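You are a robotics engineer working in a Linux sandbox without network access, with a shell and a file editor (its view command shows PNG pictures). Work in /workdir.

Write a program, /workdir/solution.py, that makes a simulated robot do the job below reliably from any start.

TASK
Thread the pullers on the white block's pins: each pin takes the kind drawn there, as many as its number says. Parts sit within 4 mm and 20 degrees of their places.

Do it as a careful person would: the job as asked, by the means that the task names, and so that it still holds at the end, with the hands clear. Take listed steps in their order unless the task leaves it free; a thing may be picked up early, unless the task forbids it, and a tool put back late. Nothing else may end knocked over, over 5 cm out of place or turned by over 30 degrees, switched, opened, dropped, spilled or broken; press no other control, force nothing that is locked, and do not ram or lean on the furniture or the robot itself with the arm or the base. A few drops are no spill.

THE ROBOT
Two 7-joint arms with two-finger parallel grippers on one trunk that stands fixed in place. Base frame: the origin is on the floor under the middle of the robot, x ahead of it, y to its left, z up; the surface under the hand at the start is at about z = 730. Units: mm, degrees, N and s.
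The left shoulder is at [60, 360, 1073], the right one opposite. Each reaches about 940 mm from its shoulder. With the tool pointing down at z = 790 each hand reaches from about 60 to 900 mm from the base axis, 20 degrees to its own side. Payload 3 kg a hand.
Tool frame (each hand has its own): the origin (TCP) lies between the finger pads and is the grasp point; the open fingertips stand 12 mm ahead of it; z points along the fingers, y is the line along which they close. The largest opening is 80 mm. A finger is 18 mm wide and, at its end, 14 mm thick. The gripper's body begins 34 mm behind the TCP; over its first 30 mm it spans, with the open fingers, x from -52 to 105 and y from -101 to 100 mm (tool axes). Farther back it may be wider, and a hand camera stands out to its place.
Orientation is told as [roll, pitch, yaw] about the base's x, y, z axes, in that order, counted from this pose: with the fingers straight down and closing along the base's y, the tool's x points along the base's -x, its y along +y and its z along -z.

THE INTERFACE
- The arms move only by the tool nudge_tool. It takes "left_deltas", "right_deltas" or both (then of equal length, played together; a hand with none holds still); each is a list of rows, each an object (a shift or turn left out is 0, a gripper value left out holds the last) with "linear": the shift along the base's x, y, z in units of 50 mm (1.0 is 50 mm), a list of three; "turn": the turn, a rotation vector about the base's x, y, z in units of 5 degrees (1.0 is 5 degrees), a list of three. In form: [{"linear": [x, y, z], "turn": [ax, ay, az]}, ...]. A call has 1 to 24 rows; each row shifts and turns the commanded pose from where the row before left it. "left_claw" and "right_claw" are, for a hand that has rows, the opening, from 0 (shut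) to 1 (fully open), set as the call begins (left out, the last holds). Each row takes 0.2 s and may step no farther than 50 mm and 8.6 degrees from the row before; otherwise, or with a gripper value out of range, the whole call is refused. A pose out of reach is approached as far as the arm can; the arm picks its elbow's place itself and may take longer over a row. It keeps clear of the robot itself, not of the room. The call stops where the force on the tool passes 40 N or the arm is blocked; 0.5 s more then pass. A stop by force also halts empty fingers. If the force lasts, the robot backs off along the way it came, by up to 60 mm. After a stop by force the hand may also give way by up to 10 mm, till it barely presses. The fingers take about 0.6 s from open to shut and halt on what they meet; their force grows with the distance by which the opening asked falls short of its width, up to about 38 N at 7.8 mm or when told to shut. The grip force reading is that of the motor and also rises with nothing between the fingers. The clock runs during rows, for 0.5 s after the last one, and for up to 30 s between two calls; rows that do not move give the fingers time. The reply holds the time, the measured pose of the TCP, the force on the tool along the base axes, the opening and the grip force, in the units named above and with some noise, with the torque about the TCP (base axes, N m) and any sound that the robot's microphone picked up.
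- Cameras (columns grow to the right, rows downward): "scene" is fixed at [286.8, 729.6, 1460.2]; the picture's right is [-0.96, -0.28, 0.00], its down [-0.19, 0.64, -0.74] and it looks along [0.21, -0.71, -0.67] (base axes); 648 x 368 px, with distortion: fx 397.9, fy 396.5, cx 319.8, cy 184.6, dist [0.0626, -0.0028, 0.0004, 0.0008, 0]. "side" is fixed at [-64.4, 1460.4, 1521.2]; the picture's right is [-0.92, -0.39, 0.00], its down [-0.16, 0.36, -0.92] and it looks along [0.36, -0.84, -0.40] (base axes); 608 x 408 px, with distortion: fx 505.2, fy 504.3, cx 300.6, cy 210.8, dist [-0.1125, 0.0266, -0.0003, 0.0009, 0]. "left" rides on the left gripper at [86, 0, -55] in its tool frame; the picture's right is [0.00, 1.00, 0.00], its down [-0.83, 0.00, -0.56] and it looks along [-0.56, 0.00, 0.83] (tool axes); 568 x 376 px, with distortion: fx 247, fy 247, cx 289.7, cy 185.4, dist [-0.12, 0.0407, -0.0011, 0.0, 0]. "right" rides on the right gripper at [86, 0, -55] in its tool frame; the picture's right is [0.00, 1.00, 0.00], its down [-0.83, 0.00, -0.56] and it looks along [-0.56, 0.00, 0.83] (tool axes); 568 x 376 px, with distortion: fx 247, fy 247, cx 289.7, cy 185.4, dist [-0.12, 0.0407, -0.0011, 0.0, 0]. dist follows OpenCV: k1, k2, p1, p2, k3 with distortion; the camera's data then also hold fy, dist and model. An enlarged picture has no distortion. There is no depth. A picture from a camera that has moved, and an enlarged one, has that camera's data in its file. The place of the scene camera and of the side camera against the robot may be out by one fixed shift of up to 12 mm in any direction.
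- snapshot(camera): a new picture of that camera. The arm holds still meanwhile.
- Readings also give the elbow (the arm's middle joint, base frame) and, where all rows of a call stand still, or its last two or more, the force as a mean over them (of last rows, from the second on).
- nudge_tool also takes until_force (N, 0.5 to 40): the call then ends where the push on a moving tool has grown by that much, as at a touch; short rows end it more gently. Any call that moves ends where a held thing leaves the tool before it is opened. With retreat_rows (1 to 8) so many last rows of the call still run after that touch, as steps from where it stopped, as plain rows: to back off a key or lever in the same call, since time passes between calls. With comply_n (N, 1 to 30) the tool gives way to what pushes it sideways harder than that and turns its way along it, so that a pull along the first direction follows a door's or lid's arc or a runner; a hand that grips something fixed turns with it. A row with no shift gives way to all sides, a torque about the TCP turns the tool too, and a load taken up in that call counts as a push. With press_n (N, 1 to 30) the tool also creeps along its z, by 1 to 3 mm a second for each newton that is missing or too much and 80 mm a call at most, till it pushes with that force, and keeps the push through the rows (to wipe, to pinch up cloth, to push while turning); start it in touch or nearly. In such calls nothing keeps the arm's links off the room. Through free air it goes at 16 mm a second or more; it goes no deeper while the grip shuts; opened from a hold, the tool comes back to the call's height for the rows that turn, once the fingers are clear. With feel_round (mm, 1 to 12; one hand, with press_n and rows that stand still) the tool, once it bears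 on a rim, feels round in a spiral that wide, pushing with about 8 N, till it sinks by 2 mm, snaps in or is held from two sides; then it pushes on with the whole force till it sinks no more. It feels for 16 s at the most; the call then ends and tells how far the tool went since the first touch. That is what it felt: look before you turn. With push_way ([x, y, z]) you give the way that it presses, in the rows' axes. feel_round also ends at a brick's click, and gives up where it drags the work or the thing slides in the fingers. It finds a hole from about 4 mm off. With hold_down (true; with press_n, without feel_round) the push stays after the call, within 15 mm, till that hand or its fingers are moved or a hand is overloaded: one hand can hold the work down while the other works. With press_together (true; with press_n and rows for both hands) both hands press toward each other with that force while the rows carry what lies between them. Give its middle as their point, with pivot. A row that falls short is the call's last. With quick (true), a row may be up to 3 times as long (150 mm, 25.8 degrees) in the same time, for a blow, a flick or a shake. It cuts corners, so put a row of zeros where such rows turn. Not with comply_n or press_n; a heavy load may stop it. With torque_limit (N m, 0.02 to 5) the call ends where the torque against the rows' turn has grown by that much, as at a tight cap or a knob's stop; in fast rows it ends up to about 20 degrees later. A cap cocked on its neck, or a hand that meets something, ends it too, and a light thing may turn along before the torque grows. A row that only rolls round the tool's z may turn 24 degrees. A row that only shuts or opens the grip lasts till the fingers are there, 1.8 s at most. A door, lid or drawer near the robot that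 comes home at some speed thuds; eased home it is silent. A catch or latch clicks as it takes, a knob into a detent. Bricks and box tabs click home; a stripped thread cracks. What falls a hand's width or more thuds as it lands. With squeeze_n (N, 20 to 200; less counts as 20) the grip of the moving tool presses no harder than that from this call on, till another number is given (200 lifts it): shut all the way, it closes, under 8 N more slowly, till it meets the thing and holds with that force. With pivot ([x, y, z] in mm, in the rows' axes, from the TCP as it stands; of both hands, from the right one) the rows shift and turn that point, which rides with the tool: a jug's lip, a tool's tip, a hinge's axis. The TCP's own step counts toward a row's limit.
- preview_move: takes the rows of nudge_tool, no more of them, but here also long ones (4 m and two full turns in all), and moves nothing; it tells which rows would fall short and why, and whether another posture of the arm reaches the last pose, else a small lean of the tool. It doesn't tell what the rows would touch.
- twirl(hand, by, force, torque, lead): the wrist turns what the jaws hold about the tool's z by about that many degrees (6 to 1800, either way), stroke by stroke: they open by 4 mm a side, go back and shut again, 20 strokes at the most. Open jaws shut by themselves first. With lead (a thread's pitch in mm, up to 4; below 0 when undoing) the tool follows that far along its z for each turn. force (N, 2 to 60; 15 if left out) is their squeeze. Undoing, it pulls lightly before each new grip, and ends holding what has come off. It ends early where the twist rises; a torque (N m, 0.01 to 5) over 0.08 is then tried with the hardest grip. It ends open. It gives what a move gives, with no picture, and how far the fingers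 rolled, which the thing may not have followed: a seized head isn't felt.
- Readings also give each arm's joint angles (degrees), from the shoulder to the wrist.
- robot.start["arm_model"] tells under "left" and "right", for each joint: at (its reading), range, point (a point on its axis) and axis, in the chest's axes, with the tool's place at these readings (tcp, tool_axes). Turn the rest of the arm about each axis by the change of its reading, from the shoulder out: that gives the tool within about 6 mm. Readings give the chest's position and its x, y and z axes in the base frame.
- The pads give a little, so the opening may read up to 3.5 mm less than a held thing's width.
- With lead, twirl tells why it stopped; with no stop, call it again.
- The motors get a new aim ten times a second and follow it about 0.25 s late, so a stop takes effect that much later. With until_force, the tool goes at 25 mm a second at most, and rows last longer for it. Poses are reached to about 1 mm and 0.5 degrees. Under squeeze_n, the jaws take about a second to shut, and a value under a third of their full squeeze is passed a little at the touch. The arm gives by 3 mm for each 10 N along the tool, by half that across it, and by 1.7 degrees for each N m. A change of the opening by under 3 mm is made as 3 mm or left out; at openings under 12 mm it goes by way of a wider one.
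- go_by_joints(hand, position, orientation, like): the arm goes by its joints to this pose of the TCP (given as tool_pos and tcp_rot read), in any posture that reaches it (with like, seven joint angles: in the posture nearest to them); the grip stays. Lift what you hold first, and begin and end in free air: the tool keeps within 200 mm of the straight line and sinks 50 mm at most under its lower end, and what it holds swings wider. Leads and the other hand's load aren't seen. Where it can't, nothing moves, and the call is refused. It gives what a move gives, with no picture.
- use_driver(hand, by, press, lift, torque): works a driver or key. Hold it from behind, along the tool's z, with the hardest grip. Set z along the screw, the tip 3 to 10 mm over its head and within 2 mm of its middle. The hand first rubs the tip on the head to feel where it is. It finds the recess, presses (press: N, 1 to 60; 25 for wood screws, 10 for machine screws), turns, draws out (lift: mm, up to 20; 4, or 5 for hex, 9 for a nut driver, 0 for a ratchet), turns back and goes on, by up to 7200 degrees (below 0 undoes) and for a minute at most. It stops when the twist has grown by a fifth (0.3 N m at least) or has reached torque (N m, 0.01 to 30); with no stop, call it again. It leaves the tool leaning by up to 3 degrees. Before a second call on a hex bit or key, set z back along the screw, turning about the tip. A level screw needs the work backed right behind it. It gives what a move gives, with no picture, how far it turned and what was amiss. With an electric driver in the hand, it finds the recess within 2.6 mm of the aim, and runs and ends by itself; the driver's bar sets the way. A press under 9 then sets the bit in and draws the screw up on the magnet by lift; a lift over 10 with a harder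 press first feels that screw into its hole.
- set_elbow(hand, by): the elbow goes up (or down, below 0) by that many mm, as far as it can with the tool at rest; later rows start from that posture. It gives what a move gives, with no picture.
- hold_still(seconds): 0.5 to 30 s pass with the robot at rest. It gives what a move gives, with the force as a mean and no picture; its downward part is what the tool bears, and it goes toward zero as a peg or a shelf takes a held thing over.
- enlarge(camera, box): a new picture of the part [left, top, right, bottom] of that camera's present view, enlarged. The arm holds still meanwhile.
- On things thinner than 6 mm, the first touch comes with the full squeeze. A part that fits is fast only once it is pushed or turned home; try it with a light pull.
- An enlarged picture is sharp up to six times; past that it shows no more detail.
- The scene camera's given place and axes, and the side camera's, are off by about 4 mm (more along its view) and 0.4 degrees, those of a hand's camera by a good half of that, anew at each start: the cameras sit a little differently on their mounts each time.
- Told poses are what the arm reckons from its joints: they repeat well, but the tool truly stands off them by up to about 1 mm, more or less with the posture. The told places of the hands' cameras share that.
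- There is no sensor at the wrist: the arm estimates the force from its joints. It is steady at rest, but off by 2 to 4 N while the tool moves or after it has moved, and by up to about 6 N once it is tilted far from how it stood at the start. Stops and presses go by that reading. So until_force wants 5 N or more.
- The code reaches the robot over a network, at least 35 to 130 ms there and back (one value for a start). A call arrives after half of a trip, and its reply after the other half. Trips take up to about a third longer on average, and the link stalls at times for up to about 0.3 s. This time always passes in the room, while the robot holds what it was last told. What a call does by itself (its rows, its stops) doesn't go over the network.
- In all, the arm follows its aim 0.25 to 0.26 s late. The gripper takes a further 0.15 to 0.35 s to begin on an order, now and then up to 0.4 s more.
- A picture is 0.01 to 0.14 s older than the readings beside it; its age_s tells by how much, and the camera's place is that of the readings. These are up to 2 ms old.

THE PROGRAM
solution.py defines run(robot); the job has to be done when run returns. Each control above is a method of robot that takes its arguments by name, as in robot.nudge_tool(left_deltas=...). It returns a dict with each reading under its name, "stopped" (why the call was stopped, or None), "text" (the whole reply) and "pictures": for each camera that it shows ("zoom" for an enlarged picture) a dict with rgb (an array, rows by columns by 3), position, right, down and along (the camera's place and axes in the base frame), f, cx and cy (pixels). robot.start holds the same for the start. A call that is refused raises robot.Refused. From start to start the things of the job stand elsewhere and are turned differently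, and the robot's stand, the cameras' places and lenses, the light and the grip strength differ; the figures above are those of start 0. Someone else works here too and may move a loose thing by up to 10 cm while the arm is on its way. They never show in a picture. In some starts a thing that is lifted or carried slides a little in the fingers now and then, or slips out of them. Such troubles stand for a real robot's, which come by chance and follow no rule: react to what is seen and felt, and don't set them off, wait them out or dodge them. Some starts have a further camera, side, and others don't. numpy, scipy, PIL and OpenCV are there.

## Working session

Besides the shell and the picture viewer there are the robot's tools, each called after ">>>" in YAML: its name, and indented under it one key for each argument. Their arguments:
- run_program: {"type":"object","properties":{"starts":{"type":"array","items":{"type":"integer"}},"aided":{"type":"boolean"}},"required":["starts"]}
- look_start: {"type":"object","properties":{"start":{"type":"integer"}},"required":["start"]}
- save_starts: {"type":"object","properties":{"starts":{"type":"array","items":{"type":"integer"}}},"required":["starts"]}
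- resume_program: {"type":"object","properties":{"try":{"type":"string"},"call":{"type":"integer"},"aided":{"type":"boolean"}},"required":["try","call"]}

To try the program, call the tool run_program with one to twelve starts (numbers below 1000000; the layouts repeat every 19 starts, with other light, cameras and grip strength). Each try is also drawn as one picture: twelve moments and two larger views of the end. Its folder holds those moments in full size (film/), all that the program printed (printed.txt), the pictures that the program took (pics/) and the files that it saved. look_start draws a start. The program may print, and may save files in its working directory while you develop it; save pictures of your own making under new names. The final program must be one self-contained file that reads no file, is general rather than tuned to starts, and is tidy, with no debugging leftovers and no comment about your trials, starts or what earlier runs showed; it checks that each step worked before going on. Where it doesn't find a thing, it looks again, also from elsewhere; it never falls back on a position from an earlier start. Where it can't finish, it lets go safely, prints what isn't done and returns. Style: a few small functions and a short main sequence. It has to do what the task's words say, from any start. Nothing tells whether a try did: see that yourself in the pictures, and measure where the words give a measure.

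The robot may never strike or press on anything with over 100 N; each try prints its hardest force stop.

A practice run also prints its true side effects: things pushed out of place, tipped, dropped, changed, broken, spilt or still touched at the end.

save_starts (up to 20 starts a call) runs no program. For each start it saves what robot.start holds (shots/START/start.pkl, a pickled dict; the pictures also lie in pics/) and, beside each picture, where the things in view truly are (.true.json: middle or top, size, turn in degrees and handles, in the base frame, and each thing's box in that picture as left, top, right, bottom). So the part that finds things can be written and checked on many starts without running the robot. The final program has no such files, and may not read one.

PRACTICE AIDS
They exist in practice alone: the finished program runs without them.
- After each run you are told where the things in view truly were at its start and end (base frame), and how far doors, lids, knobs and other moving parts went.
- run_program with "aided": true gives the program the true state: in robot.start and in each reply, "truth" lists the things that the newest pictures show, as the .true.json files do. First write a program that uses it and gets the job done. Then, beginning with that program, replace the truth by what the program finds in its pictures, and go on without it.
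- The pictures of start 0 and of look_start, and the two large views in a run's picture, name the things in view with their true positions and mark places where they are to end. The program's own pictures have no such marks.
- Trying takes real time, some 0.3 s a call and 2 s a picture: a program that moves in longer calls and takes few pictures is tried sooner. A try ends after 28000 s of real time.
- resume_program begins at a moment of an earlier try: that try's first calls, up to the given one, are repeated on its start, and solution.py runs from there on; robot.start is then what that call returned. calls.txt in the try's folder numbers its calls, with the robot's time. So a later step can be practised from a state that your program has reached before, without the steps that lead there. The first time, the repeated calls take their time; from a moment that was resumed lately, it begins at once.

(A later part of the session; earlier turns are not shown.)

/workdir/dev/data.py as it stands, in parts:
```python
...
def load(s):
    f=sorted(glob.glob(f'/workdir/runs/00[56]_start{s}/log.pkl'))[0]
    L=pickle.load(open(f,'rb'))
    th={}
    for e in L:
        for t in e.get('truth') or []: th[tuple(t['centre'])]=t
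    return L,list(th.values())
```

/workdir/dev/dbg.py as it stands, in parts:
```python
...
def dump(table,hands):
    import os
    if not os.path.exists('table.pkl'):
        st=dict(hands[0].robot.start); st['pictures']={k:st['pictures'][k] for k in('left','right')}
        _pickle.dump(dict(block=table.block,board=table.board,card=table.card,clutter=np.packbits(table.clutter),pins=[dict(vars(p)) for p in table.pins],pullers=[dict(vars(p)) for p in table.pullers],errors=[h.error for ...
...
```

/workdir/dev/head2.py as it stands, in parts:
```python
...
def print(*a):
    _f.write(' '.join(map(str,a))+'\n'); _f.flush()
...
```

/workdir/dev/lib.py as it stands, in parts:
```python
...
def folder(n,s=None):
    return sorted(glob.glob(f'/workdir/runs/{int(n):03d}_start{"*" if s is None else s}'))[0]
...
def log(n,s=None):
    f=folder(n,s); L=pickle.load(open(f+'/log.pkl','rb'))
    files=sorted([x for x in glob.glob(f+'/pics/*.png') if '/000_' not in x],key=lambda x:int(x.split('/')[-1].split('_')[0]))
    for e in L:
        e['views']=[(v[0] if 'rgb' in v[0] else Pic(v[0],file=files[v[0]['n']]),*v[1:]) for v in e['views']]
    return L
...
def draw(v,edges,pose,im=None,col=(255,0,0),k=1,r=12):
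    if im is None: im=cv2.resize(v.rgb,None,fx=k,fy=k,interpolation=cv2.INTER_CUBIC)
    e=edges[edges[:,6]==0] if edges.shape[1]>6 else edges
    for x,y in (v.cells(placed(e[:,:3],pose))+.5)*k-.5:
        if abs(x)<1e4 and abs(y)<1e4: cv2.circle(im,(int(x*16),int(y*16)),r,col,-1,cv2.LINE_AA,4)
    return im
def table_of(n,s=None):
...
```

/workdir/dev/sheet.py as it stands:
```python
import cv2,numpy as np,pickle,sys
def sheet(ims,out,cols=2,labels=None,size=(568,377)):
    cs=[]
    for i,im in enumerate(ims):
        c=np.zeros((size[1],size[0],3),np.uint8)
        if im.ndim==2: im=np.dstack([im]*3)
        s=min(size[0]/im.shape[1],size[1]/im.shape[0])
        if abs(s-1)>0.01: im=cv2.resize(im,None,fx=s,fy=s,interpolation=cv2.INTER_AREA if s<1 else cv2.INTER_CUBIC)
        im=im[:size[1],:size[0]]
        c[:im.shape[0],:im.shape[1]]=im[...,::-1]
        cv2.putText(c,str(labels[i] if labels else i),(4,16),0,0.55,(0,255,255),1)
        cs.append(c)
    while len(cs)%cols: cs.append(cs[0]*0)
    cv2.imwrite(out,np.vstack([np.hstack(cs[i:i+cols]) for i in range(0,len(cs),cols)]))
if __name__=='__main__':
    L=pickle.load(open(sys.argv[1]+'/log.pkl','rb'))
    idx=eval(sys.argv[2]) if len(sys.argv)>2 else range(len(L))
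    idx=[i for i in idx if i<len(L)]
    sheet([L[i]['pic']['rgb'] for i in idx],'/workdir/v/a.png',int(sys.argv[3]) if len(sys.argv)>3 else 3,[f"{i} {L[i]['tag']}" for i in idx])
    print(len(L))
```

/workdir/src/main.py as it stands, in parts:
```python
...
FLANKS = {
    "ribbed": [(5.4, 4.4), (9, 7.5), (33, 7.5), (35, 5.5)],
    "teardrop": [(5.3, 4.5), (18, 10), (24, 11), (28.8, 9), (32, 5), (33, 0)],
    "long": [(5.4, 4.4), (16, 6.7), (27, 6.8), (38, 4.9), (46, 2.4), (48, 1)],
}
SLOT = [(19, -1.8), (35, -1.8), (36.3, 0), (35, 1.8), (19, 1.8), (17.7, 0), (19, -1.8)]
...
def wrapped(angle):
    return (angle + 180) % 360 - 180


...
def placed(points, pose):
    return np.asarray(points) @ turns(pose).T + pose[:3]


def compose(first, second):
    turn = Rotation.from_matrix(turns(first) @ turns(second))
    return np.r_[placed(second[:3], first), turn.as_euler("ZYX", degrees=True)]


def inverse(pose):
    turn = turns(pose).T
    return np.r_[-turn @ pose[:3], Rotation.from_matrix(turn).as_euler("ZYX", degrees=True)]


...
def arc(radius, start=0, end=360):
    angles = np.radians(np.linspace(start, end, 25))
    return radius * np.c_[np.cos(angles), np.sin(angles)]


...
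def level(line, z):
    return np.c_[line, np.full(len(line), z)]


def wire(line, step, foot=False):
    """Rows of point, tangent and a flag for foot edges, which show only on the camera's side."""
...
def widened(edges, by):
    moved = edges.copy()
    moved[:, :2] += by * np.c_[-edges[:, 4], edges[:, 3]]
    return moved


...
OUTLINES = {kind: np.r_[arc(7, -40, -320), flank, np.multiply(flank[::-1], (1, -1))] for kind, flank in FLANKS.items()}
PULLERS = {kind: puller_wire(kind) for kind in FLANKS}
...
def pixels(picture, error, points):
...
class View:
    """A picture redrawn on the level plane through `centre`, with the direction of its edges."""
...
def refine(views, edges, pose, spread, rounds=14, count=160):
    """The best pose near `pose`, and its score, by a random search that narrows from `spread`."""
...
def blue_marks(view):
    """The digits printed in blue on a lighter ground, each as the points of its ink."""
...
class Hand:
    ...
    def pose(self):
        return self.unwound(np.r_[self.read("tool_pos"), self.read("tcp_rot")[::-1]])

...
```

View /workdir/runs/011_start9/film.png

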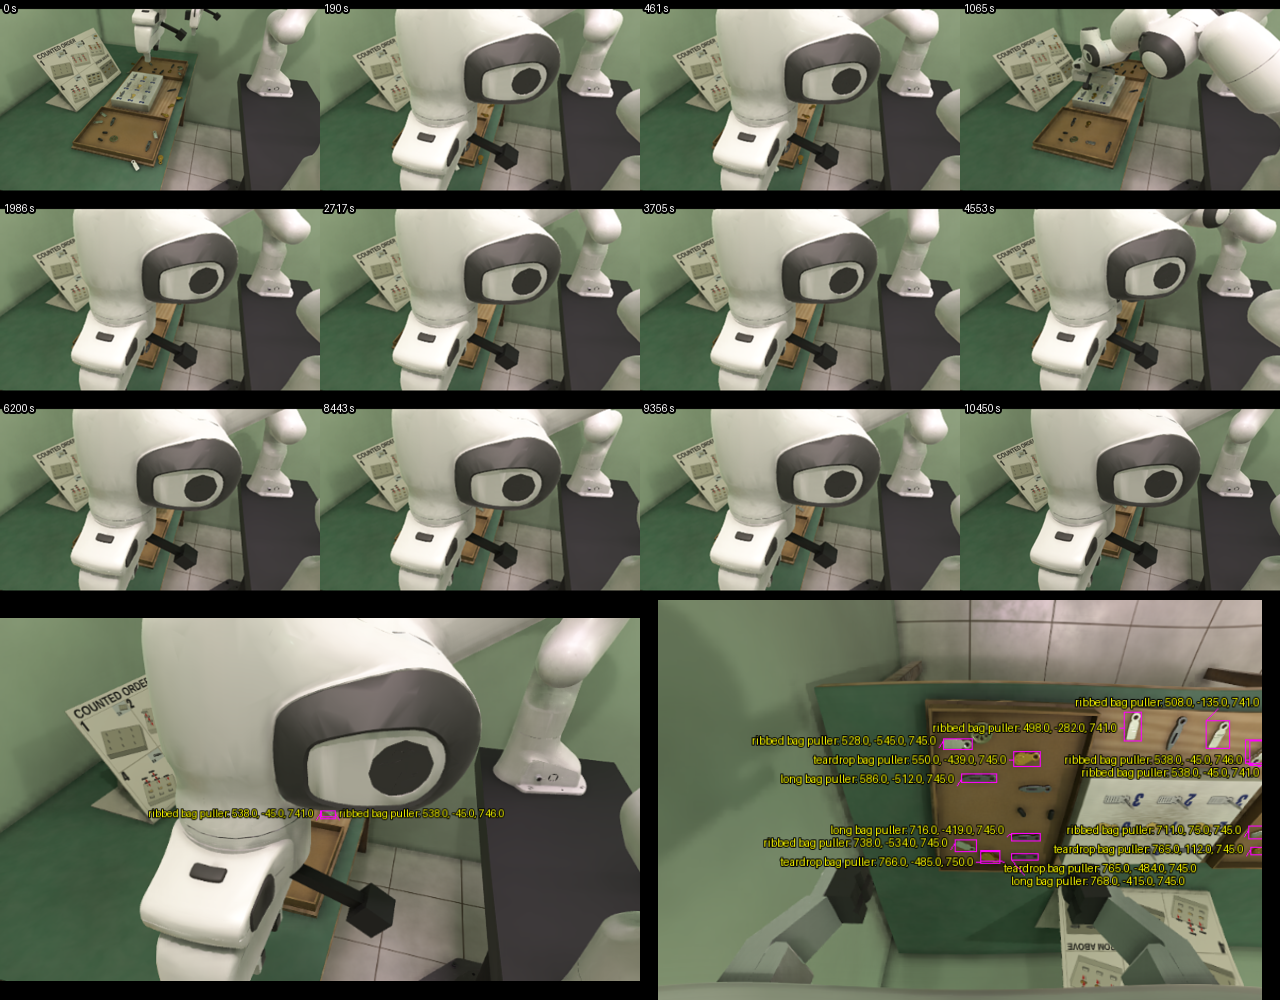

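```bash
cd /workdir && ls runs/011_start9/pics | head -40; cat runs/011_start9/pics/009_*.json 2>/dev/null | head -40; cat dev/data.py
```

```text
000_left.json
000_left.png
000_right.json
000_right.png
000_scene.json
000_scene.png
000_side.json
000_side.png
003_left.json
003_left.png
007_right.json
007_right.png
010_right.json
010_right.png
012_right.json
012_right.png
015_right.json
015_right.png
017_right.json
017_right.png
019_right.json
019_right.png
026_left.json
026_left.png
028_left.json
028_left.png
030_left.json
030_left.png
033_left.json
033_left.png
035_left.json
035_left.png
037_zoom.json
037_zoom.png
042_zoom.json
042_zoom.png
045_zoom.json
045_zoom.png
049_zoom.json
049_zoom.png
import pickle,glob,numpy as np
def load(s):
    f=sorted(glob.glob(f'/workdir/runs/00[56]_start{s}/log.pkl'))[0]
    L=pickle.load(open(f,'rb'))
    th={}
    for e in L:
        for t in e.get('truth') or []: th[tuple(t['centre'])]=t
    return L,list(th.values())
```

```bash
cd /workdir && cat runs/011_start9/pics/010_right.json; cat > dev/c1.py <<'EOF'
import sys; sys.path.insert(0,'/workdir/dev')
from lib import *
import json,os
def pic(f):
    d=json.load(open(f[:-4]+'.json')); d={k:(np.array(v) if isinstance(v,list) else v) for k,v in d.items()}
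    d['rgb']=cv2.imread(f)[...,::-1].copy(); return d
def calpics(n,s):
    fs=sorted(glob.glob(folder(n,s)+'/pics/*.png'),key=lambda x:int(x.split('/')[-1].split('_')[0]))
    fs=[f for f in fs if '/000_' not in f]
    k=next(i for i,f in enumerate(fs) if 'zoom' in f)
    fs=fs[2:k]
    return {h:[pic(f) for f in fs if h in f.split('/')[-1]] for h in('left','right')}
if __name__=='__main__':
  rows=[]
  for s in (0,1,2,3,5,6,7,8,9):
    L=log(11,s); t,hands=table_of(11,s)
    v=View(*L[1]['views'][0])
    for ink in blue_marks(v):
        p=min(t.pins,key=lambda p:np.linalg.norm(p.digit-ink.mean(0)))
        box=(ink.min(0)+ink.max(0))/2
        rows.append([s,p.wanted,*(p.pose-t.block)[:2],*(ink.mean(0)-p.pose[:3])[:2],*(box-p.pose[:3])[:2],*np.ptp(ink,axis=0)[:2]])
  rows=np.array(rows)
  for g in (1,2,3):
      r=rows[rows[:,1]==g]; print(g,r[:,4:].mean(0),r[:,4:].std(0))
  for s in np.unique(rows[:,0]):
      r=rows[rows[:,0]==s]; i=np.round(r[:,2]/58); j=np.round((r[:,3]-16)/92)
      print(s,np.polyfit(i,r[:,2],1),np.polyfit(j,r[:,3],1))
EOF
OMP_NUM_THREADS=1 python3 dev/c1.py
```

```text
{"position": [637.5, -118.9, 942.0], "right": [0.8681, 0.4965, 0.0025], "down": [0.355, -0.6242, 0.696], "along": [0.3472, -0.6033, -0.718], "f": 247.0, "cx": 289.7, "cy": 185.4, "fy": 247.0, "dist": [-0.12, 0.0407, -0.0011, 0.0, 0], "model": "radial", "age_s": 0.106}1 [ 0.77 21.15  0.2  22.39 24.46  7.89] [0.2  0.25 0.2  0.27 0.34 0.33]
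2 [ 0.13 21.59  0.22 21.67 24.47 12.55] [0.24 0.34 0.23 0.34 0.27 0.33]
3 [-1.06 21.21 -0.97 21.81 24.35 12.81] [6.81 0.65 7.09 0.85 2.18 1.83]
0.0 [57.98  0.17] [91.73 15.78]
1.0 [58.1  -0.21] [91.98 15.67]
2.0 [58.44  1.03] [92.5  16.53]
3.0 [58.13 -0.36] [92.08 16.08]
5.0 [58.37  0.7 ] [92.32 15.77]
6.0 [57.95  0.31] [91.84 15.48]
7.0 [57.66  0.36] [91.6 16.1]
8.0 [58.15 -0.15] [92.27 16.25]
9.0 [57.98  0.11] [91.86 15.71]
```

```bash
cd /workdir && cat > dev/c2.py <<'EOF'
import sys; sys.path.insert(0,'/workdir/dev')
from c1 import *
from data import load
PITCH=np.array([58,92.])
def sight(pics,block):
    S=[]
    for n,p in enumerate(pics):
        v=View(p,np.zeros(6),placed((0,0,784),block),190,2)
        if v.valid.sum()<1000: continue
        for m in blue_marks(v):
            c=m.mean(0); S.append((n,p,c,pixels(p,np.zeros(6),c[None])[0]))
    return S
def fit(S,block,nuis):
    loc=np.array([placed(c,inverse(block))[:2] for _,_,c,_ in S])
    nodes=np.round((loc-(0,37))/PITCH)*PITCH+(0,37)
    ok=np.linalg.norm(nodes-loc,axis=1)<10
    S=[s for s,o in zip(S,ok) if o]; nodes=nodes[ok]
    ids=sorted({s[0] for s in S}); nv=len(ids)
    def res(g):
        P=placed(level(nodes,784),np.r_[g[6:8],0,g[8],0,0]); r=[]
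        for k,n in enumerate(ids):
            m=np.array([s[0]==n for s in S]); p=next(s[1] for s in S if s[0]==n)
            e=g[:6]+(g[9+6*k:15+6*k] if nuis else 0)
            r.append(((pixels(p,e,P[m])-np.array([s[3] for s in S if s[0]==n]))*np.linalg.norm(P[m]-p['position'],axis=1)[:,None]/p['f']).ravel())
        r.append(g[:6]/(12,12,12,1.2,1.2,1.2))
        if nuis: r.append(g[9:]/np.tile([2,2,2,.3,.3,.3],nv))
        return np.concatenate(r)
    g=np.r_[np.zeros(6),block[[0,1,3]],np.zeros(6*nv*nuis)]
    f=least_squares(res,g,loss='soft_l1',f_scale=.4)
    return f.x,np.median(abs(f.fun))
def handframe(e): return np.r_[-0.83*e[1]*-1*-1+0,0,0]
def hf(e):
    # hand frame: x away from the camera, z up
    return np.r_[0.83*e[1]+0.56*e[2], e[0], 0.56*e[1]-0.83*e[2], e[3:6]*10]
if __name__=='__main__':
  C={}
  for s in (0,1,2,3,5,6,7,8,9):
    t,hands=table_of(11,s); cp=calpics(11,s); L,T=load(s)
    for h in hands:
        S=sight(cp[h.name],t.block)
        S2=sight([e['pic'] for e in L if e['tag'] in('cal','survey','wide') and e['cam']==h.name],t.block)
        print(s,h.name,'old   ',hf(h.error))
        for nm,ss in(('011',S),('005',S2)):
          for nu in(0,1):
            g,m=fit(ss,t.block,nu); print('        ',nm,nu,hf(g[:6]),g[6:9],round(m,2),len(ss)); C[s,h.name,nm,nu]=g[:6]
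  pickle.dump(C,open('/workdir/dev/c2.pkl','wb'))
EOF
OMP_NUM_THREADS=1 python3 dev/c2.py
```

```text
0 left old    [ 0.13  0.15 -3.4  -1.03  0.29 -5.02]
         011 0 [ 0.4   0.56 -3.11 -1.59  0.77 -3.17] [640.25 -74.36  -0.2 ] 0.2 34
         011 1 [ 0.1   0.46 -3.18 -0.7  -0.67 -0.24] [640.43 -74.25   0.13] 0.1 34
         005 0 [ 0.35  0.98 -2.9  -2.21  0.69 -1.94] [640.46 -73.94  -0.07] 0.24 47
         005 1 [ 0.05  0.47 -3.35 -0.6  -0.72 -1.35] [640.41 -74.12   0.01] 0.09 47
0 right old    [-1.13  0.01  1.34  1.31 -2.03 -0.22]
         011 0 [-0.79  0.05 -0.9   1.98 -1.76 -1.39] [641.4  -74.42  -0.35] 0.25 34
         011 1 [-0.23  0.49 -0.35  0.15 -0.92 -0.06] [641.36 -74.58  -0.32] 0.1 34
         005 0 [-0.33 -0.05 -0.69  0.88 -2.89  4.06] [641.39 -74.28   0.17] 0.23 37
         005 1 [-0.27 -0.   -0.71  0.71 -2.56  2.43] [641.67 -74.44   0.04] 0.16 37
1 left old    [-1.24  1.05 -0.69  3.15  0.39 -0.69]
         011 0 [-0.94  1.08 -0.91  2.69  0.37 -0.03] [ 541.35 -123.72    0.18] 0.16 35
         011 1 [-0.82  1.22 -0.84  2.32  0.49  0.85] [ 541.38 -123.67    0.25] 0.08 35
         005 0 [-1.12  0.9  -1.23  3.52 -0.09  0.6 ] [ 541.54 -123.77    0.22] 0.17 50
         005 1 [-0.15  1.51 -0.83  0.33  1.26  0.04] [ 541.68 -123.71    0.09] 0.14 50
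1 right old    [-0.4  -0.17 -2.75  4.42 -1.03 -0.17]
         011 0 [-0.07 -0.37 -4.66  4.76 -0.88 -2.66] [ 540.72 -123.44   -0.04] 0.22 34
         011 1 [ 0.68 -0.02 -4.21  2.61 -0.57 -1.  ] [ 540.56 -123.46    0.07] 0.14 34
         005 0 [ 0.89 -0.24 -4.08  2.07 -1.24  0.36] [ 540.7  -123.13    0.23] 0.23 38
         005 1 [ 0.62 -0.28 -4.21  2.42 -1.54 -0.2 ] [ 540.84 -123.37    0.19] 0.15 38
2 left old    [-1.39 -0.92  2.57  2.47 -0.69 -2.63]
         011 0 [-1.03 -1.07  0.8   3.05 -0.82 -2.58] [640.48 -25.07  -0.01] 0.26 34
         011 1 [-0.95 -0.63  0.87  2.58 -0.69 -0.31] [640.6  -24.84   0.19] 0.1 34
         005 0 [-0.69 -0.73  0.7   2.78 -1.06 -1.72] [640.68 -24.74   0.05] 0.17 48
         005 1 [-0.1  -0.57  0.88  1.04 -0.84 -1.9 ] [640.82 -24.72   0.02] 0.12 48
2 right old    [-0.39 -1.74 -3.76  0.37 -0.95  2.99]
         011 0 [-0.25 -1.94 -4.8   0.74 -1.14  1.53] [641.53 -25.06  -0.08] 0.21 33
         011 1 [-0.45 -2.04 -4.96  1.28 -0.85 -0.42] [641.7  -25.16  -0.31] 0.12 33
         005 0 [-0.65 -2.09 -5.14  2.11 -1.06  2.77] [641.45 -25.06   0.07] 0.26 36
         005 1 [-0.82 -2.12 -5.23  2.36 -1.04  1.74] [641.79 -25.09   0.01] 0.16 36
3 left old    [-1.68 -0.55 -3.04  2.   -1.95 -0.97]
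         011 0 [-1.32 -0.67 -3.94  1.83 -2.09 -0.77] [641.1  -75.75   0.31] 0.2 34
         011 1 [-1.03 -0.07 -3.71  0.85 -1.03  0.05] [641.11 -75.63   0.35] 0.11 34
         005 0 [-1.19  0.05 -3.7   1.74  0.47 -2.66] [640.85 -75.56   0.01] 0.22 50
         005 1 [-0.87  0.08 -3.7   1.04  0.37 -2.01] [640.9  -75.57   0.04] 0.1 50
3 right old    [-0.17 -1.12 -0.34  1.26 -2.47  0.61]
         011 0 [-0.12 -1.03 -0.71  1.49 -2.38  0.72] [640.95 -75.52   0.13] 0.14 33
         011 1 [-0.2  -0.55 -0.77  1.63 -1.38  1.07] [640.86 -75.46   0.12] 0.1 33
         005 0 [ 0.56 -0.18 -0.61 -0.39  0.38  2.26] [641.08 -75.45   0.18] 0.18 36
         005 1 [ 0.15 -0.28 -0.92  0.61  0.18  0.75] [641.41 -75.53   0.06] 0.16 36
5 left old    [-0.87 -0.88 -2.03  2.81  0.65 -1.92]
         011 0 [-0.28 -0.95 -3.55  2.62  0.59 -1.5 ] [590.06 -25.55  -0.01] 0.22 33
         011 1 [ 0.06 -0.43 -3.41  1.5   1.1   0.54] [590.12 -25.35   0.16] 0.1 33
         005 0 [-0.21 -0.42 -3.64  2.64  1.76 -0.89] [589.96 -25.63  -0.03] 0.21 48
         005 1 [ 0.1  -0.46 -3.79  1.93  1.25 -0.42] [590.09 -25.62   0.01] 0.11 48
5 right old    [-1.5   1.03  2.28  0.26 -0.07  1.37]
         011 0 [-1.51  1.01  1.25  0.92  0.02  0.89] [589.06 -25.35   0.14] 0.2 33
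         011 1 [-1.57  0.95  1.19  1.1   0.08  0.37] [589.16 -25.44   0.04] 0.1 33
         005 0 [-0.6   0.87  1.35 -1.37  0.44  1.44] [589.44 -25.42   0.2 ] 0.18 36
         005 1 [-1.35  0.81  1.04  0.4   0.48 -0.05] [589.81 -25.49   0.08] 0.17 36
6 left old    [-3.    1.61  2.24 -1.74 -1.5  -2.64]
         011 0 [-2.73  1.6   2.25 -2.25 -1.42 -2.53] [589.91  25.62   0.12] 0.16 33
         011 1 [-3.05  2.23  2.19 -1.39 -0.69 -0.17] [590.08  25.75   0.33] 0.1 33
         005 0 [-3.33  2.    2.31 -0.85 -0.66 -1.64] [589.74  26.06   0.13] 0.2 48
         005 1 [-2.82  2.46  2.45 -2.28  0.25 -0.91] [589.9   26.11   0.16] 0.11 48
6 right old    [-1.85 -0.15  5.71  2.07 -4.55  0.07]
         011 0 [-1.63  0.09  3.89  2.84 -4.32  0.49] [589.69  25.37   0.15] 0.28 34
         011 1 [-1.42  1.05  4.18  2.06 -1.92  0.69] [589.6   25.26   0.07] 0.12 34
         005 0 [-1.03  1.17  4.62  0.77 -2.18  1.01] [589.6   25.18   0.16] 0.19 36
         005 1 [-1.45  1.21  4.47  1.54 -2.04  0.08] [589.87  25.1    0.1 ] 0.14 36
7 left old    [-0.42  2.55 -0.23  2.14 -2.13 -1.74]
         011 0 [-0.35  2.73  0.01  1.98 -1.71 -1.49] [ 589.28 -125.05    0.02] 0.16 35
         011 1 [ 0.05  2.96  0.42  0.56 -1.56  0.08] [ 589.37 -124.88    0.18] 0.09 35
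         005 0 [-0.24  3.3   0.76  1.17 -0.64 -0.04] [ 589.16 -125.1     0.07] 0.22 50
         005 1 [-0.05  2.97  0.54  0.76 -1.39 -1.1 ] [ 589.08 -125.14   -0.05] 0.11 50
7 right old    [-0.21 -2.44  1.57 -0.58 -0.28 -1.21]
         011 0 [ 0.23 -2.6  -0.58 -0.29 -0.1  -3.5 ] [ 588.35 -124.22   -0.17] 0.25 34
         011 1 [ 0.12 -2.05 -0.62 -0.08  0.47 -1.33] [ 588.2  -124.26   -0.01] 0.11 34
         005 0 [ 1.03 -1.69  0.33 -4.22  0.88  2.12] [ 588.25 -124.44    0.33] 0.29 36
         005 1 [ 0.05 -2.04 -0.56 -0.93  0.55 -0.95] [ 588.74 -124.6     0.1 ] 0.17 36
8 left old    [ 1.91  0.29 -4.16  0.29  0.64 -2.28]
         011 0 [ 2.24  0.31 -4.97  0.24  0.94 -2.21] [590.37 -24.95  -0.14] 0.17 33
         011 1 [ 2.26  0.44 -4.9   0.07  0.45  0.11] [590.41 -24.81   0.09] 0.09 33
         005 0 [ 2.08  0.4  -4.89  0.1   0.7  -1.04] [590.32 -24.56   0.01] 0.19 48
         005 1 [ 2.2   0.44 -5.03  0.04  0.56 -0.31] [590.38 -24.59   0.07] 0.09 48
8 right old    [-2.12  0.61 -0.13 -1.21 -2.29 -1.32]
         011 0 [-1.92  0.68 -1.69 -0.47 -2.29 -1.27] [590.28 -25.69   0.01] 0.19 32
         011 1 [-2.03  0.72 -1.8  -0.14 -2.21 -0.89] [590.37 -25.79  -0.01] 0.11 32
         005 0 [-1.51  1.04 -1.07 -2.2  -1.32 -0.12] [590.28 -25.95   0.07] 0.22 37
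         005 1 [-2.06  0.94 -1.58 -0.63 -1.51 -1.07] [590.53 -26.06   0.04] 0.15 37
9 left old    [ 0.16  0.72 -1.87 -0.59 -1.46  0.63]
         011 0 [ 0.15  0.9  -1.44 -0.73 -1.19  1.11] [ 690.57 -124.86    0.08] 0.23 35
         011 1 [-0.74  1.27 -1.51  1.41  0.09 -0.31] [ 690.54 -124.83   -0.13] 0.12 35
         005 0 [-0.54  1.57 -1.61  0.71  0.92 -0.81] [ 690.61 -124.94   -0.16] 0.24 48
         005 1 [-0.57  1.15 -1.97  1.34 -0.15 -0.41] [ 690.55 -124.97   -0.1 ] 0.1 48
9 right old    [ 0.79  0.1   5.83 -0.74 -0.78  6.55]
         011 0 [ 1.04 -0.82  2.27  0.71 -1.55  2.4 ] [ 691.29 -124.94    0.19] 0.32 34
         011 1 [ 0.82 -0.54  2.07  1.26 -0.41  1.39] [ 691.36 -125.13   -0.02] 0.11 34
         005 0 [ 0.73 -0.24  1.62  2.99  1.02  1.95] [ 691.72 -125.27   -0.01] 0.21 35
         005 1 [ 0.63 -0.36  1.65  2.8   0.63  1.12] [ 692.01 -125.38   -0.06] 0.14 35
```

```bash
cd /workdir; cat > dev/c3.py <<'EOF'
import sys; sys.path.insert(0,'/workdir/dev')
from lib import *
from multiprocessing import Pool
C=pickle.load(open('/workdir/dev/c2.pkl','rb'))
def job(s):
    L=log(11,s); R=[]; hover=None
    for i,e in enumerate(L[:260 if s==9 else None]):
        if e['tag']=='hover': hover=e
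        if e['tag']=='held':
            err=C[s,e['name'],'011',1]; k=e['kind']
            a=hover['views'][0]; v=View(a[0],err,*a[2:])
            p,ps=refine([v],PULLERS[k],hover['pose'],(1.2,1.2,0,1.5,0,0))
            at=compose(hover['pose'],inverse(e['prior'])); prior=compose(inverse(at),p)
            a=e['views'][0]; v=View(a[0],err,*a[2:])
            q,sc=refine([v],PULLERS[k],compose(e['hand'],prior),(1.5,1,0,3,0,0))
            z,zs=refine([v],PULLERS[k],q,(1,.5,1,1,0,0))
            f,fs=refine([v],PULLERS[k],q,(1,.5,1,1,4,2))
            H=inverse(e['hand'])
            R.append(dict(s=s,i=i,name=e['name'],kind=k,prior=prior,fit=compose(H,q),zfit=compose(H,z),free=compose(H,f),sc=sc,zs=zs,fs=fs,old=e['score'],oldfs=e['free_score']))
    return R
if __name__=='__main__':
    R=sum(Pool(2).map(job,(0,1,2,3,5,6,7,8,9)),[])
    pickle.dump(R,open('/workdir/dev/c3.pkl','wb'))
EOF
time OMP_NUM_THREADS=1 python3 dev/c3.py; cat > dev/c4.py <<'EOF'
import sys; sys.path.insert(0,'/workdir/dev')
from lib import *
R=pickle.load(open('/workdir/dev/c3.pkl','rb'))
import collections
G=collections.defaultdict(list)
for r in R: G[r['s'],r['name'],abs(r['prior'][3])>90].append(r)
for k,g in sorted(G.items()):
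    d=np.array([wrapped(r['fit']-r['prior'])[[0,1,3]] for r in g]); z=np.array([wrapped(r['zfit']-r['prior'])[[0,2]] for r in g]); f=np.array([wrapped(r['free']-r['prior'])[[0,2,4,5]] for r in g])
    print(k,len(g),'fit-prior',d.mean(0),d.std(0),'z',z.mean(0),z.std(0),'free',f.mean(0),abs(f).max(0),'sc',np.min([r['sc'] for r in g]).round(2),'gain',np.max([r['fs']-r['sc'] for r in g]).round(2))
EOF
python3 dev/c4.py
```

```text
(0, 'left', np.False_) 12 fit-prior [-0.03 -0.14 -0.67] [0.6  0.54 0.61] z [ 0.75 -0.69] [0.92 0.54] free [ 1.72 -1.58 -0.58 -0.2 ] [4.45 4.09 3.   1.85] sc 0.44 gain 0.15
(0, 'right', np.True_) 14 fit-prior [ 0.35 -0.96  0.21] [0.93 0.76 0.88] z [ 0.58 -0.16] [0.94 0.36] free [ 1.6  -0.73  0.7   0.67] [3.91 2.06 1.96 2.13] sc 0.5 gain 0.09
(1, 'left', np.False_) 8 fit-prior [-0.95  0.87  0.84] [1.02 0.74 0.65] z [-0.04 -0.94] [0.83 0.48] free [ 0.85 -1.71 -1.37 -0.2 ] [3.06 2.83 2.66 1.57] sc 0.47 gain 0.11
(1, 'right', np.False_) 1 fit-prior [-1.84  1.13 -0.93] [0. 0. 0.] z [-1.61 -0.22] [0. 0.] free [-1.02 -0.77 -0.62  0.05] [1.02 0.77 0.62 0.05] sc 0.54 gain 0.02
(1, 'right', np.True_) 18 fit-prior [ 0.54 -0.78 -0.31] [1.4  0.55 0.96] z [ 0.63 -0.07] [1.19 0.55] free [ 1.34 -0.46  0.64  0.56] [3.59 1.96 1.5  1.87] sc 0.42 gain 0.22
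(2, 'left', np.False_) 11 fit-prior [ 0.46  0.3  -0.5 ] [0.74 0.42 0.48] z [ 1.48 -1.06] [0.66 0.63] free [ 2.72 -2.23 -1.47 -0.52] [3.72 3.98 3.26 1.73] sc 0.51 gain 0.14
(2, 'right', np.True_) 10 fit-prior [-0.71 -0.44 -0.01] [0.84 0.53 0.28] z [ 0.17 -0.49] [1.   0.38] free [ 0.83 -0.86  0.81 -0.21] [2.46 2.01 2.95 1.43] sc 0.54 gain 0.11
(3, 'left', np.False_) 10 fit-prior [ 0.28  0.5  -0.37] [1.08 0.59 0.84] z [ 1.4  -1.06] [0.78 0.57] free [ 2.62 -2.18 -0.96 -0.06] [4.05 4.11 4.09 1.23] sc 0.5 gain 0.2
(3, 'right', np.True_) 10 fit-prior [-0.49 -0.87  0.27] [1.21 0.45 0.54] z [-0.47 -0.05] [1.02 0.47] free [ 0.53 -0.62  0.83  0.08] [2.52 2.09 1.89 1.85] sc 0.52 gain 0.12
(5, 'left', np.False_) 11 fit-prior [ 0.14 -0.4  -0.64] [0.57 0.6  0.67] z [ 1.02 -0.82] [0.53 0.51] free [ 1.91 -1.63 -0.69  0.22] [3.63 3.23 3.54 1.65] sc 0.45 gain 0.17
(5, 'right', np.True_) 10 fit-prior [-0.59  1.13 -0.25] [2.53 0.41 0.32] z [-0.47 -0.13] [1.65 0.84] free [ 0.93 -0.95  0.89 -0.21] [3.38 3.4  2.24 1.59] sc 0.55 gain 0.2
(6, 'left', np.False_) 11 fit-prior [-0.12 -0.37 -0.21] [0.5  0.38 0.58] z [ 1.01 -1.18] [0.58 0.51] free [ 2.08 -2.17 -1.14 -0.02] [2.96 3.77 2.93 1.98] sc 0.53 gain 0.14
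(6, 'right', np.True_) 11 fit-prior [-0.56  0.66  0.49] [0.9  0.57 0.54] z [-0.25 -0.23] [0.66 0.46] free [ 0.89 -0.94  0.67  0.35] [3.3  2.27 1.79 1.9 ] sc 0.48 gain 0.14
(7, 'left', np.False_) 43 fit-prior [-0.25 -0.03 -0.3 ] [0.75 0.78 1.31] z [ 1.31 -1.66] [0.62 0.56] free [ 2.99 -3.24 -2.09  0.15] [4.54 4.5  8.54 2.49] sc 0.48 gain 0.23
(7, 'right', np.False_) 2 fit-prior [-0.22 -0.74 -1.14] [0.35 0.24 0.61] z [ 0.11 -0.37] [0.44 0.92] free [ 1.89 -2.09 -1.32  0.35] [3.23 2.96 2.27 0.67] sc 0.58 gain 0.06
(7, 'right', np.True_) 15 fit-prior [ 0.52  1.34 -0.32] [1.38 0.53 0.73] z [ 0.68 -0.1 ] [1.15 0.65] free [ 1.21 -0.4   0.89 -0.18] [4.66 1.25 4.1  4.67] sc 0.42 gain 0.1
(8, 'left', np.False_) 12 fit-prior [ 0.3  -0.41 -0.63] [0.78 0.45 1.26] z [ 1.34 -1.08] [0.6  0.46] free [ 2.44 -2.02 -1.71  0.27] [3.85 3.83 4.66 1.45] sc 0.47 gain 0.18
(8, 'right', np.True_) 13 fit-prior [-1.42  0.6   0.28] [1.81 0.94 1.59] z [-0.12 -1.02] [2.19 1.12] free [-0.41 -0.84 -0.36 -0.03] [4.35 2.64 4.76 1.58] sc 0.31 gain 0.36
(9, 'left', np.False_) 10 fit-prior [0.51 0.3  0.39] [0.6  0.44 0.87] z [ 1.26 -0.75] [0.55 0.41] free [ 2.68 -2.02 -1.59 -0.2 ] [4.23 3.75 3.16 1.5 ] sc 0.55 gain 0.14
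(9, 'right', np.False_) 3 fit-prior [0.67 2.23 0.65] [1.07 0.53 0.87] z [ 1.13 -0.38] [1.72 0.62] free [ 1.45 -0.63 -0.73 -0.68] [2.82 1.22 1.17 1.31] sc 0.61 gain 0.09
(9, 'right', np.True_) 4 fit-prior [0.44 0.02 1.02] [0.83 0.3  0.8 ] z [0.28 0.1 ] [0.55 0.21] free [ 0.82 -0.25  0.35 -0.05] [1.26 0.97 0.89 0.56] sc 0.62 gain 0.06
real	0m28.533s
user	0m46.648s
sys	0m1.755s
```

```bash
cd /workdir && cat > dev/c5.py <<'EOF'
import sys; sys.path.insert(0,'/workdir/dev')
from lib import *
R=pickle.load(open('/workdir/dev/c3.pkl','rb')); C=pickle.load(open('/workdir/dev/c2.pkl','rb'))
bad=[r for r in R if abs(r['fit'][0]-r['prior'][0])>2.6 or r['sc']<0.45 or r['fs']-r['sc']>0.19]
ims=[];lab=[];Ls={}
for r in bad[:20]:
    L=Ls.setdefault(r['s'],log(11,r['s'])); e=L[r['i']]; a=e['views'][0]; v=View(a[0],C[r['s'],r['name'],'011',1],*a[2:])
    print(r['s'],r['i'],r['name'],r['kind'],r['prior'][:4],'fit',wrapped(r['fit']-r['prior'])[[0,1,3]],round(r['sc'],2),'free',wrapped(r['free']-r['prior']),round(r['fs'],2))
    im=draw(v,PULLERS[r['kind']],compose(e['hand'],r['fit']),k=1.5); ims.append(im); lab.append(f"{r['s']}:{r['i']}")
sheet(ims,'/workdir/v/a.png',5,lab,size=(340,340))
EOF
python3 dev/c5.py
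```

```text
0 65 left ribbed [-15.39   1.4  -12.3    0.68] fit [-0.44 -1.6  -1.17] 0.44 free [ 4.45 -1.48 -4.09 -0.36 -1.85 -0.35] 0.58
1 6 right ribbed [  15.44   -0.32  -12.77 -179.97] fit [ 3.05 -0.29  0.06] 0.51 free [ 3.59 -0.28 -0.33  0.12  0.82  0.3 ] 0.56
1 43 right ribbed [ 14.06   0.06 -12.72 179.82] fit [-2.04 -0.73  0.2 ] 0.42 free [ 1.18 -0.92 -1.96  0.12  0.61 -0.04] 0.64
3 96 left teardrop [-22.99   0.03 -13.36  -0.15] fit [-1.29  0.97 -1.01] 0.51 free [ 3.25  0.81 -4.11 -0.   -4.09  1.23] 0.7
3 107 right teardrop [  24.04    0.52  -12.14 -179.88] fit [-3.14 -1.44 -0.07] 0.6 free [-1.77 -1.55 -0.81  0.1   0.49 -0.19] 0.63
5 92 right teardrop [ 22.9    0.32 -13.04 179.9 ] fit [ 2.78  0.94 -0.63] 0.66 free [ 3.38  0.86 -0.35 -0.59  0.39  0.56] 0.66
5 103 right long [ 13.1   -0.28 -12.88 179.77] fit [-7.36  1.7   0.14] 0.58 free [-2.43  1.43 -3.4   0.24  2.24 -0.42] 0.78
7 11 right ribbed [ 13.8   -0.66 -12.7  179.16] fit [-2.7   1.96  0.83] 0.42 free [-2.08  2.17 -0.57  1.05  4.1   4.67] 0.53
7 21 right ribbed [ 13.72   0.13 -12.85 179.97] fit [3.07 1.49 1.06] 0.53 free [ 3.17  1.55 -0.09  0.11  0.6  -0.64] 0.61
7 80 left teardrop [-23.32   0.33 -12.38  -0.83] fit [-1.13  0.03 -1.19] 0.57 free [ 2.89 -0.33 -4.08 -0.62 -2.53  1.34] 0.76
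7 245 left teardrop [-23.53   0.48 -13.36  -1.36] fit [-0.69  1.63 -3.93] 0.56 free [ 3.26  1.47 -3.83 -3.76 -4.29  0.82] 0.77
7 277 left teardrop [-23.74   0.05 -12.98   0.59] fit [-1.43  0.74 -3.9 ] 0.59 free [ 2.74  0.45 -4.23 -3.   -2.84  1.39] 0.78
7 289 left teardrop [-23.74   0.84 -13.26  -1.31] fit [-2.05  1.47  0.31] 0.53 free [ 2.17  0.92 -4.43 -0.39 -2.16 -2.49] 0.76
8 14 right ribbed [  30.64    1.33  -12.57 -179.71] fit [-4.46 -0.69 -0.49] 0.47 free [-4.35 -0.62  0.12 -1.03 -4.76  0.05] 0.65
8 23 right ribbed [ 15.21  -0.54 -13.43 179.95] fit [-3.32  0.73 -0.45] 0.49 free [-1.02  0.78 -1.33 -0.03  0.39 -0.01] 0.66
8 31 right ribbed [  15.34   -0.16  -13.15 -179.95] fit [ 0.57 -0.8  -4.05] 0.31 free [ 0.2   0.67 -2.64 -0.   -0.38 -0.66] 0.67
8 109 right teardrop [ 21.88  -1.59 -13.01 179.73] fit [1.12 2.59 1.38] 0.36 free [ 2.28  2.69 -0.67  0.28 -0.94 -1.22] 0.39
8 120 right teardrop [ 22.27   0.02 -12.44 179.82] fit [-2.74  1.4   3.42] 0.43 free [ 0.69  1.35 -2.46  3.7  -1.05  0.54] 0.67
8 162 right long [  20.94    0.57  -12.67 -179.68] fit [-4.22  0.79  0.77] 0.62 free [-3.35  0.71 -0.48  0.19 -0.86  0.92] 0.71
```

View /workdir/v/a.png

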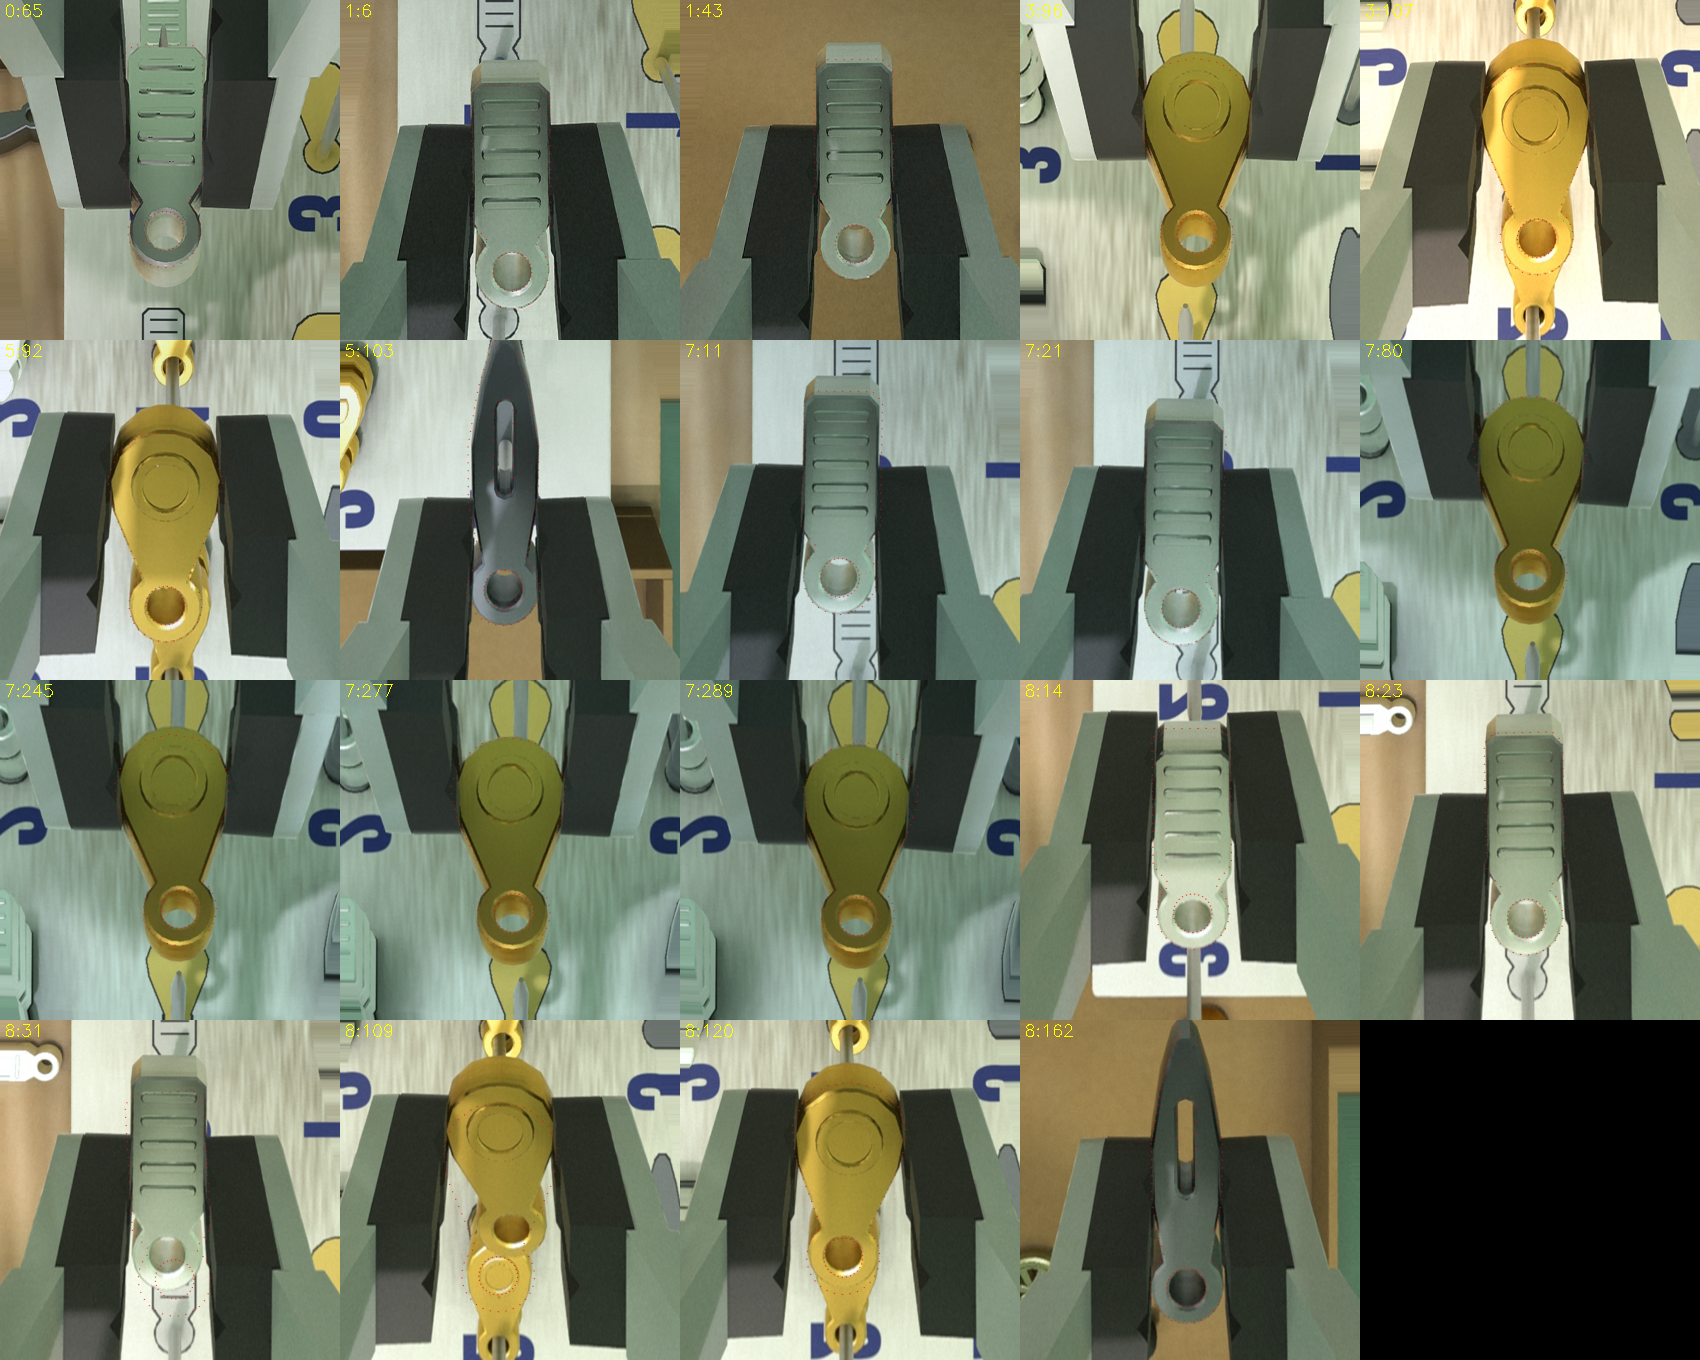

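```bash
cd /workdir && cat > dev/c6.py <<'EOF'
import sys; sys.path.insert(0,'/workdir/dev')
from lib import *
from multiprocessing import Pool
import collections
R=pickle.load(open('/workdir/dev/c3.pkl','rb')); C=pickle.load(open('/workdir/dev/c2.pkl','rb'))
def w2(kind,ch=0.6,foot=True):
    o=OUTLINES[kind]
    parts=[widened(wire(level(o,5),1.5),-ch),wire(level(o,5-ch),1.5),wire(level(arc(3.5+ch),5),.8),wire(level(arc(3.5),5-ch),1.6)]
    if foot: parts+=[wire(level(o,ch),3,True),wire(level(arc(3.5),ch),2,True)]
    return np.concatenate(parts+[wire(level(SLOT,4.55),2.5)]*(kind=='long'))
W={k:w2(k) for k in FLANKS}
def job(s):
    L=log(11,s); out=[]
    for r in [r for r in R if r['s']==s][:26]:
        e=L[r['i']]; a=e['views'][0]; v=View(a[0],C[s,r['name'],'011',1],*a[2:]); k=r['kind']
        q,sc=refine([v],W[k],compose(e['hand'],r['fit']),(1,.5,0,1,0,0))
        z,zs=max((refine([v],W[k],compose(e['hand'],r[n]),(.7,.3,.7,1,0,0)) for n in('fit','zfit')),key=lambda f:f[1])
        f,fs=refine([v],W[k],z,(.7,.3,.7,1,3,2))
        H=inverse(e['hand']); out.append(dict(r,fit=compose(H,q),zfit=compose(H,z),free=compose(H,f),sc=sc,zs=zs,fs=fs))
    return out
if __name__=='__main__':
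    Q=sum(Pool(2).map(job,(0,1,2,3,6,7,9)),[])
    pickle.dump(Q,open('/workdir/dev/c6.pkl','wb'))
    for RR in ([r for r in R if r['s'] not in(5,8)],Q):
      G=collections.defaultdict(list)
      for r in RR: G[r['kind'],abs(r['prior'][3])>90].append(r)
      for k,g in sorted(G.items()):
        d=np.array([wrapped(r['fit']-r['prior'])[[0,1,3]] for r in g]); z=np.array([wrapped(r['zfit']-r['prior'])[[0,2]] for r in g]); f=np.array([wrapped(r['free']-r['prior'])[[0,2,4,5]] for r in g])
        print(k,len(g),'fit-prior',d.mean(0),d.std(0),'z',z.mean(0),z.std(0),'free',f.mean(0),f.std(0),'sc',np.min([r['sc'] for r in g]).round(2),np.mean([r['sc'] for r in g]).round(2))
    ims=[]
    for s,i in((7,80),(0,65),(3,107),(1,6)):
        r=next(r for r in Q if (r['s'],r['i'])==(s,i)); e=log(11,s)[i]; a=e['views'][0]; v=View(a[0],C[s,r['name'],'011',1],*a[2:])
        im=draw(v,W[r['kind']],compose(e['hand'],r['zfit']),k=2.5,r=16); h,w=im.shape[:2]; ims.append(im[:,int(w*.27):int(w*.73)])
    cv2.imwrite('/workdir/v/a.png',np.hstack([cv2.resize(i,(460,1000)) for i in ims])[...,::-1])
EOF
time OMP_NUM_THREADS=1 python3 dev/c6.py
```

```text
('long', np.False_) 15 fit-prior [ 0.15  0.08 -0.43] [1.   0.74 0.65] z [ 0.47 -0.33] [1.15 0.44] free [ 1.79 -1.55 -1.29 -0.13] [1.48 0.91 0.47 0.17] sc 0.53 0.58
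('long', np.True_) 26 fit-prior [ 0.2  -0.18 -0.29] [1.12 1.16 0.61] z [0.09 0.04] [0.91 0.41] free [ 1.05 -0.5   0.95 -0.07] [1.33 0.48 0.76 1.04] sc 0.59 0.66
('ribbed', np.False_) 35 fit-prior [ 0.19  0.13 -0.02] [0.9  0.88 0.82] z [ 1.34 -1.05] [0.9  0.69] free [ 1.95 -1.66  0.07 -0.25] [1.22 0.96 1.94 0.6 ] sc 0.44 0.54
('ribbed', np.True_) 33 fit-prior [-0.02  0.01  0.3 ] [1.43 1.02 0.55] z [ 0.34 -0.24] [1.02 0.52] free [ 1.31 -0.82  0.76  0.04] [1.36 0.69 0.77 0.89] sc 0.42 0.57
('teardrop', np.False_) 61 fit-prior [-0.27  0.19 -0.26] [0.77 0.76 1.25] z [ 1.1  -1.48] [0.69 0.53] free [ 2.85 -3.08 -2.46  0.05] [1.08 0.95 0.84 1.17] sc 0.51 0.61
('teardrop', np.True_) 23 fit-prior [ 0.06 -0.38  0.1 ] [1.16 0.87 1.16] z [ 0.49 -0.24] [1.33 0.54] free [ 0.91 -0.46  0.44  0.85] [1.08 0.35 0.61 0.78] sc 0.52 0.59
('long', np.False_) 10 fit-prior [-0.02  0.15 -0.54] [1.05 0.66 0.28] z [ 0.54 -0.58] [0.95 0.34] free [ 1.47 -1.37 -1.17 -0.21] [1.09 0.39 0.19 0.28] sc 0.5 0.55
('long', np.True_) 18 fit-prior [-0.2  -0.77 -0.09] [1.16 0.83 0.71] z [ 0.45 -0.4 ] [0.94 0.55] free [ 1.06 -0.74  0.46  0.4 ] [1.17 0.54 0.6  0.87] sc 0.52 0.58
('ribbed', np.False_) 35 fit-prior [0.06 0.13 0.08] [0.86 0.89 0.56] z [ 1.21 -1.07] [0.87 0.82] free [ 2.   -1.73 -0.74 -0.31] [0.75 0.59 0.64 0.49] sc 0.46 0.53
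('ribbed', np.True_) 33 fit-prior [-0.1   0.01  0.39] [1.47 1.07 0.6 ] z [ 1.38 -1.01] [1.04 0.53] free [ 1.81 -1.2   0.51 -0.09] [0.99 0.67 0.38 0.54] sc 0.41 0.48
('teardrop', np.False_) 39 fit-prior [-0.15  0.26 -0.2 ] [0.77 0.76 1.18] z [ 0.3 -0.5] [1.09 0.81] free [ 2.11 -2.31 -2.03  0.05] [0.76 0.69 0.49 0.54] sc 0.49 0.57
('teardrop', np.True_) 23 fit-prior [-0.12 -0.41  0.2 ] [1.12 0.85 1.05] z [ 0.23 -0.2 ] [0.95 0.35] free [ 0.47 -0.34  0.11  0.49] [0.99 0.39 0.26 0.76] sc 0.44 0.52
real	0m11.535s
user	0m20.266s
sys	0m0.471s
```

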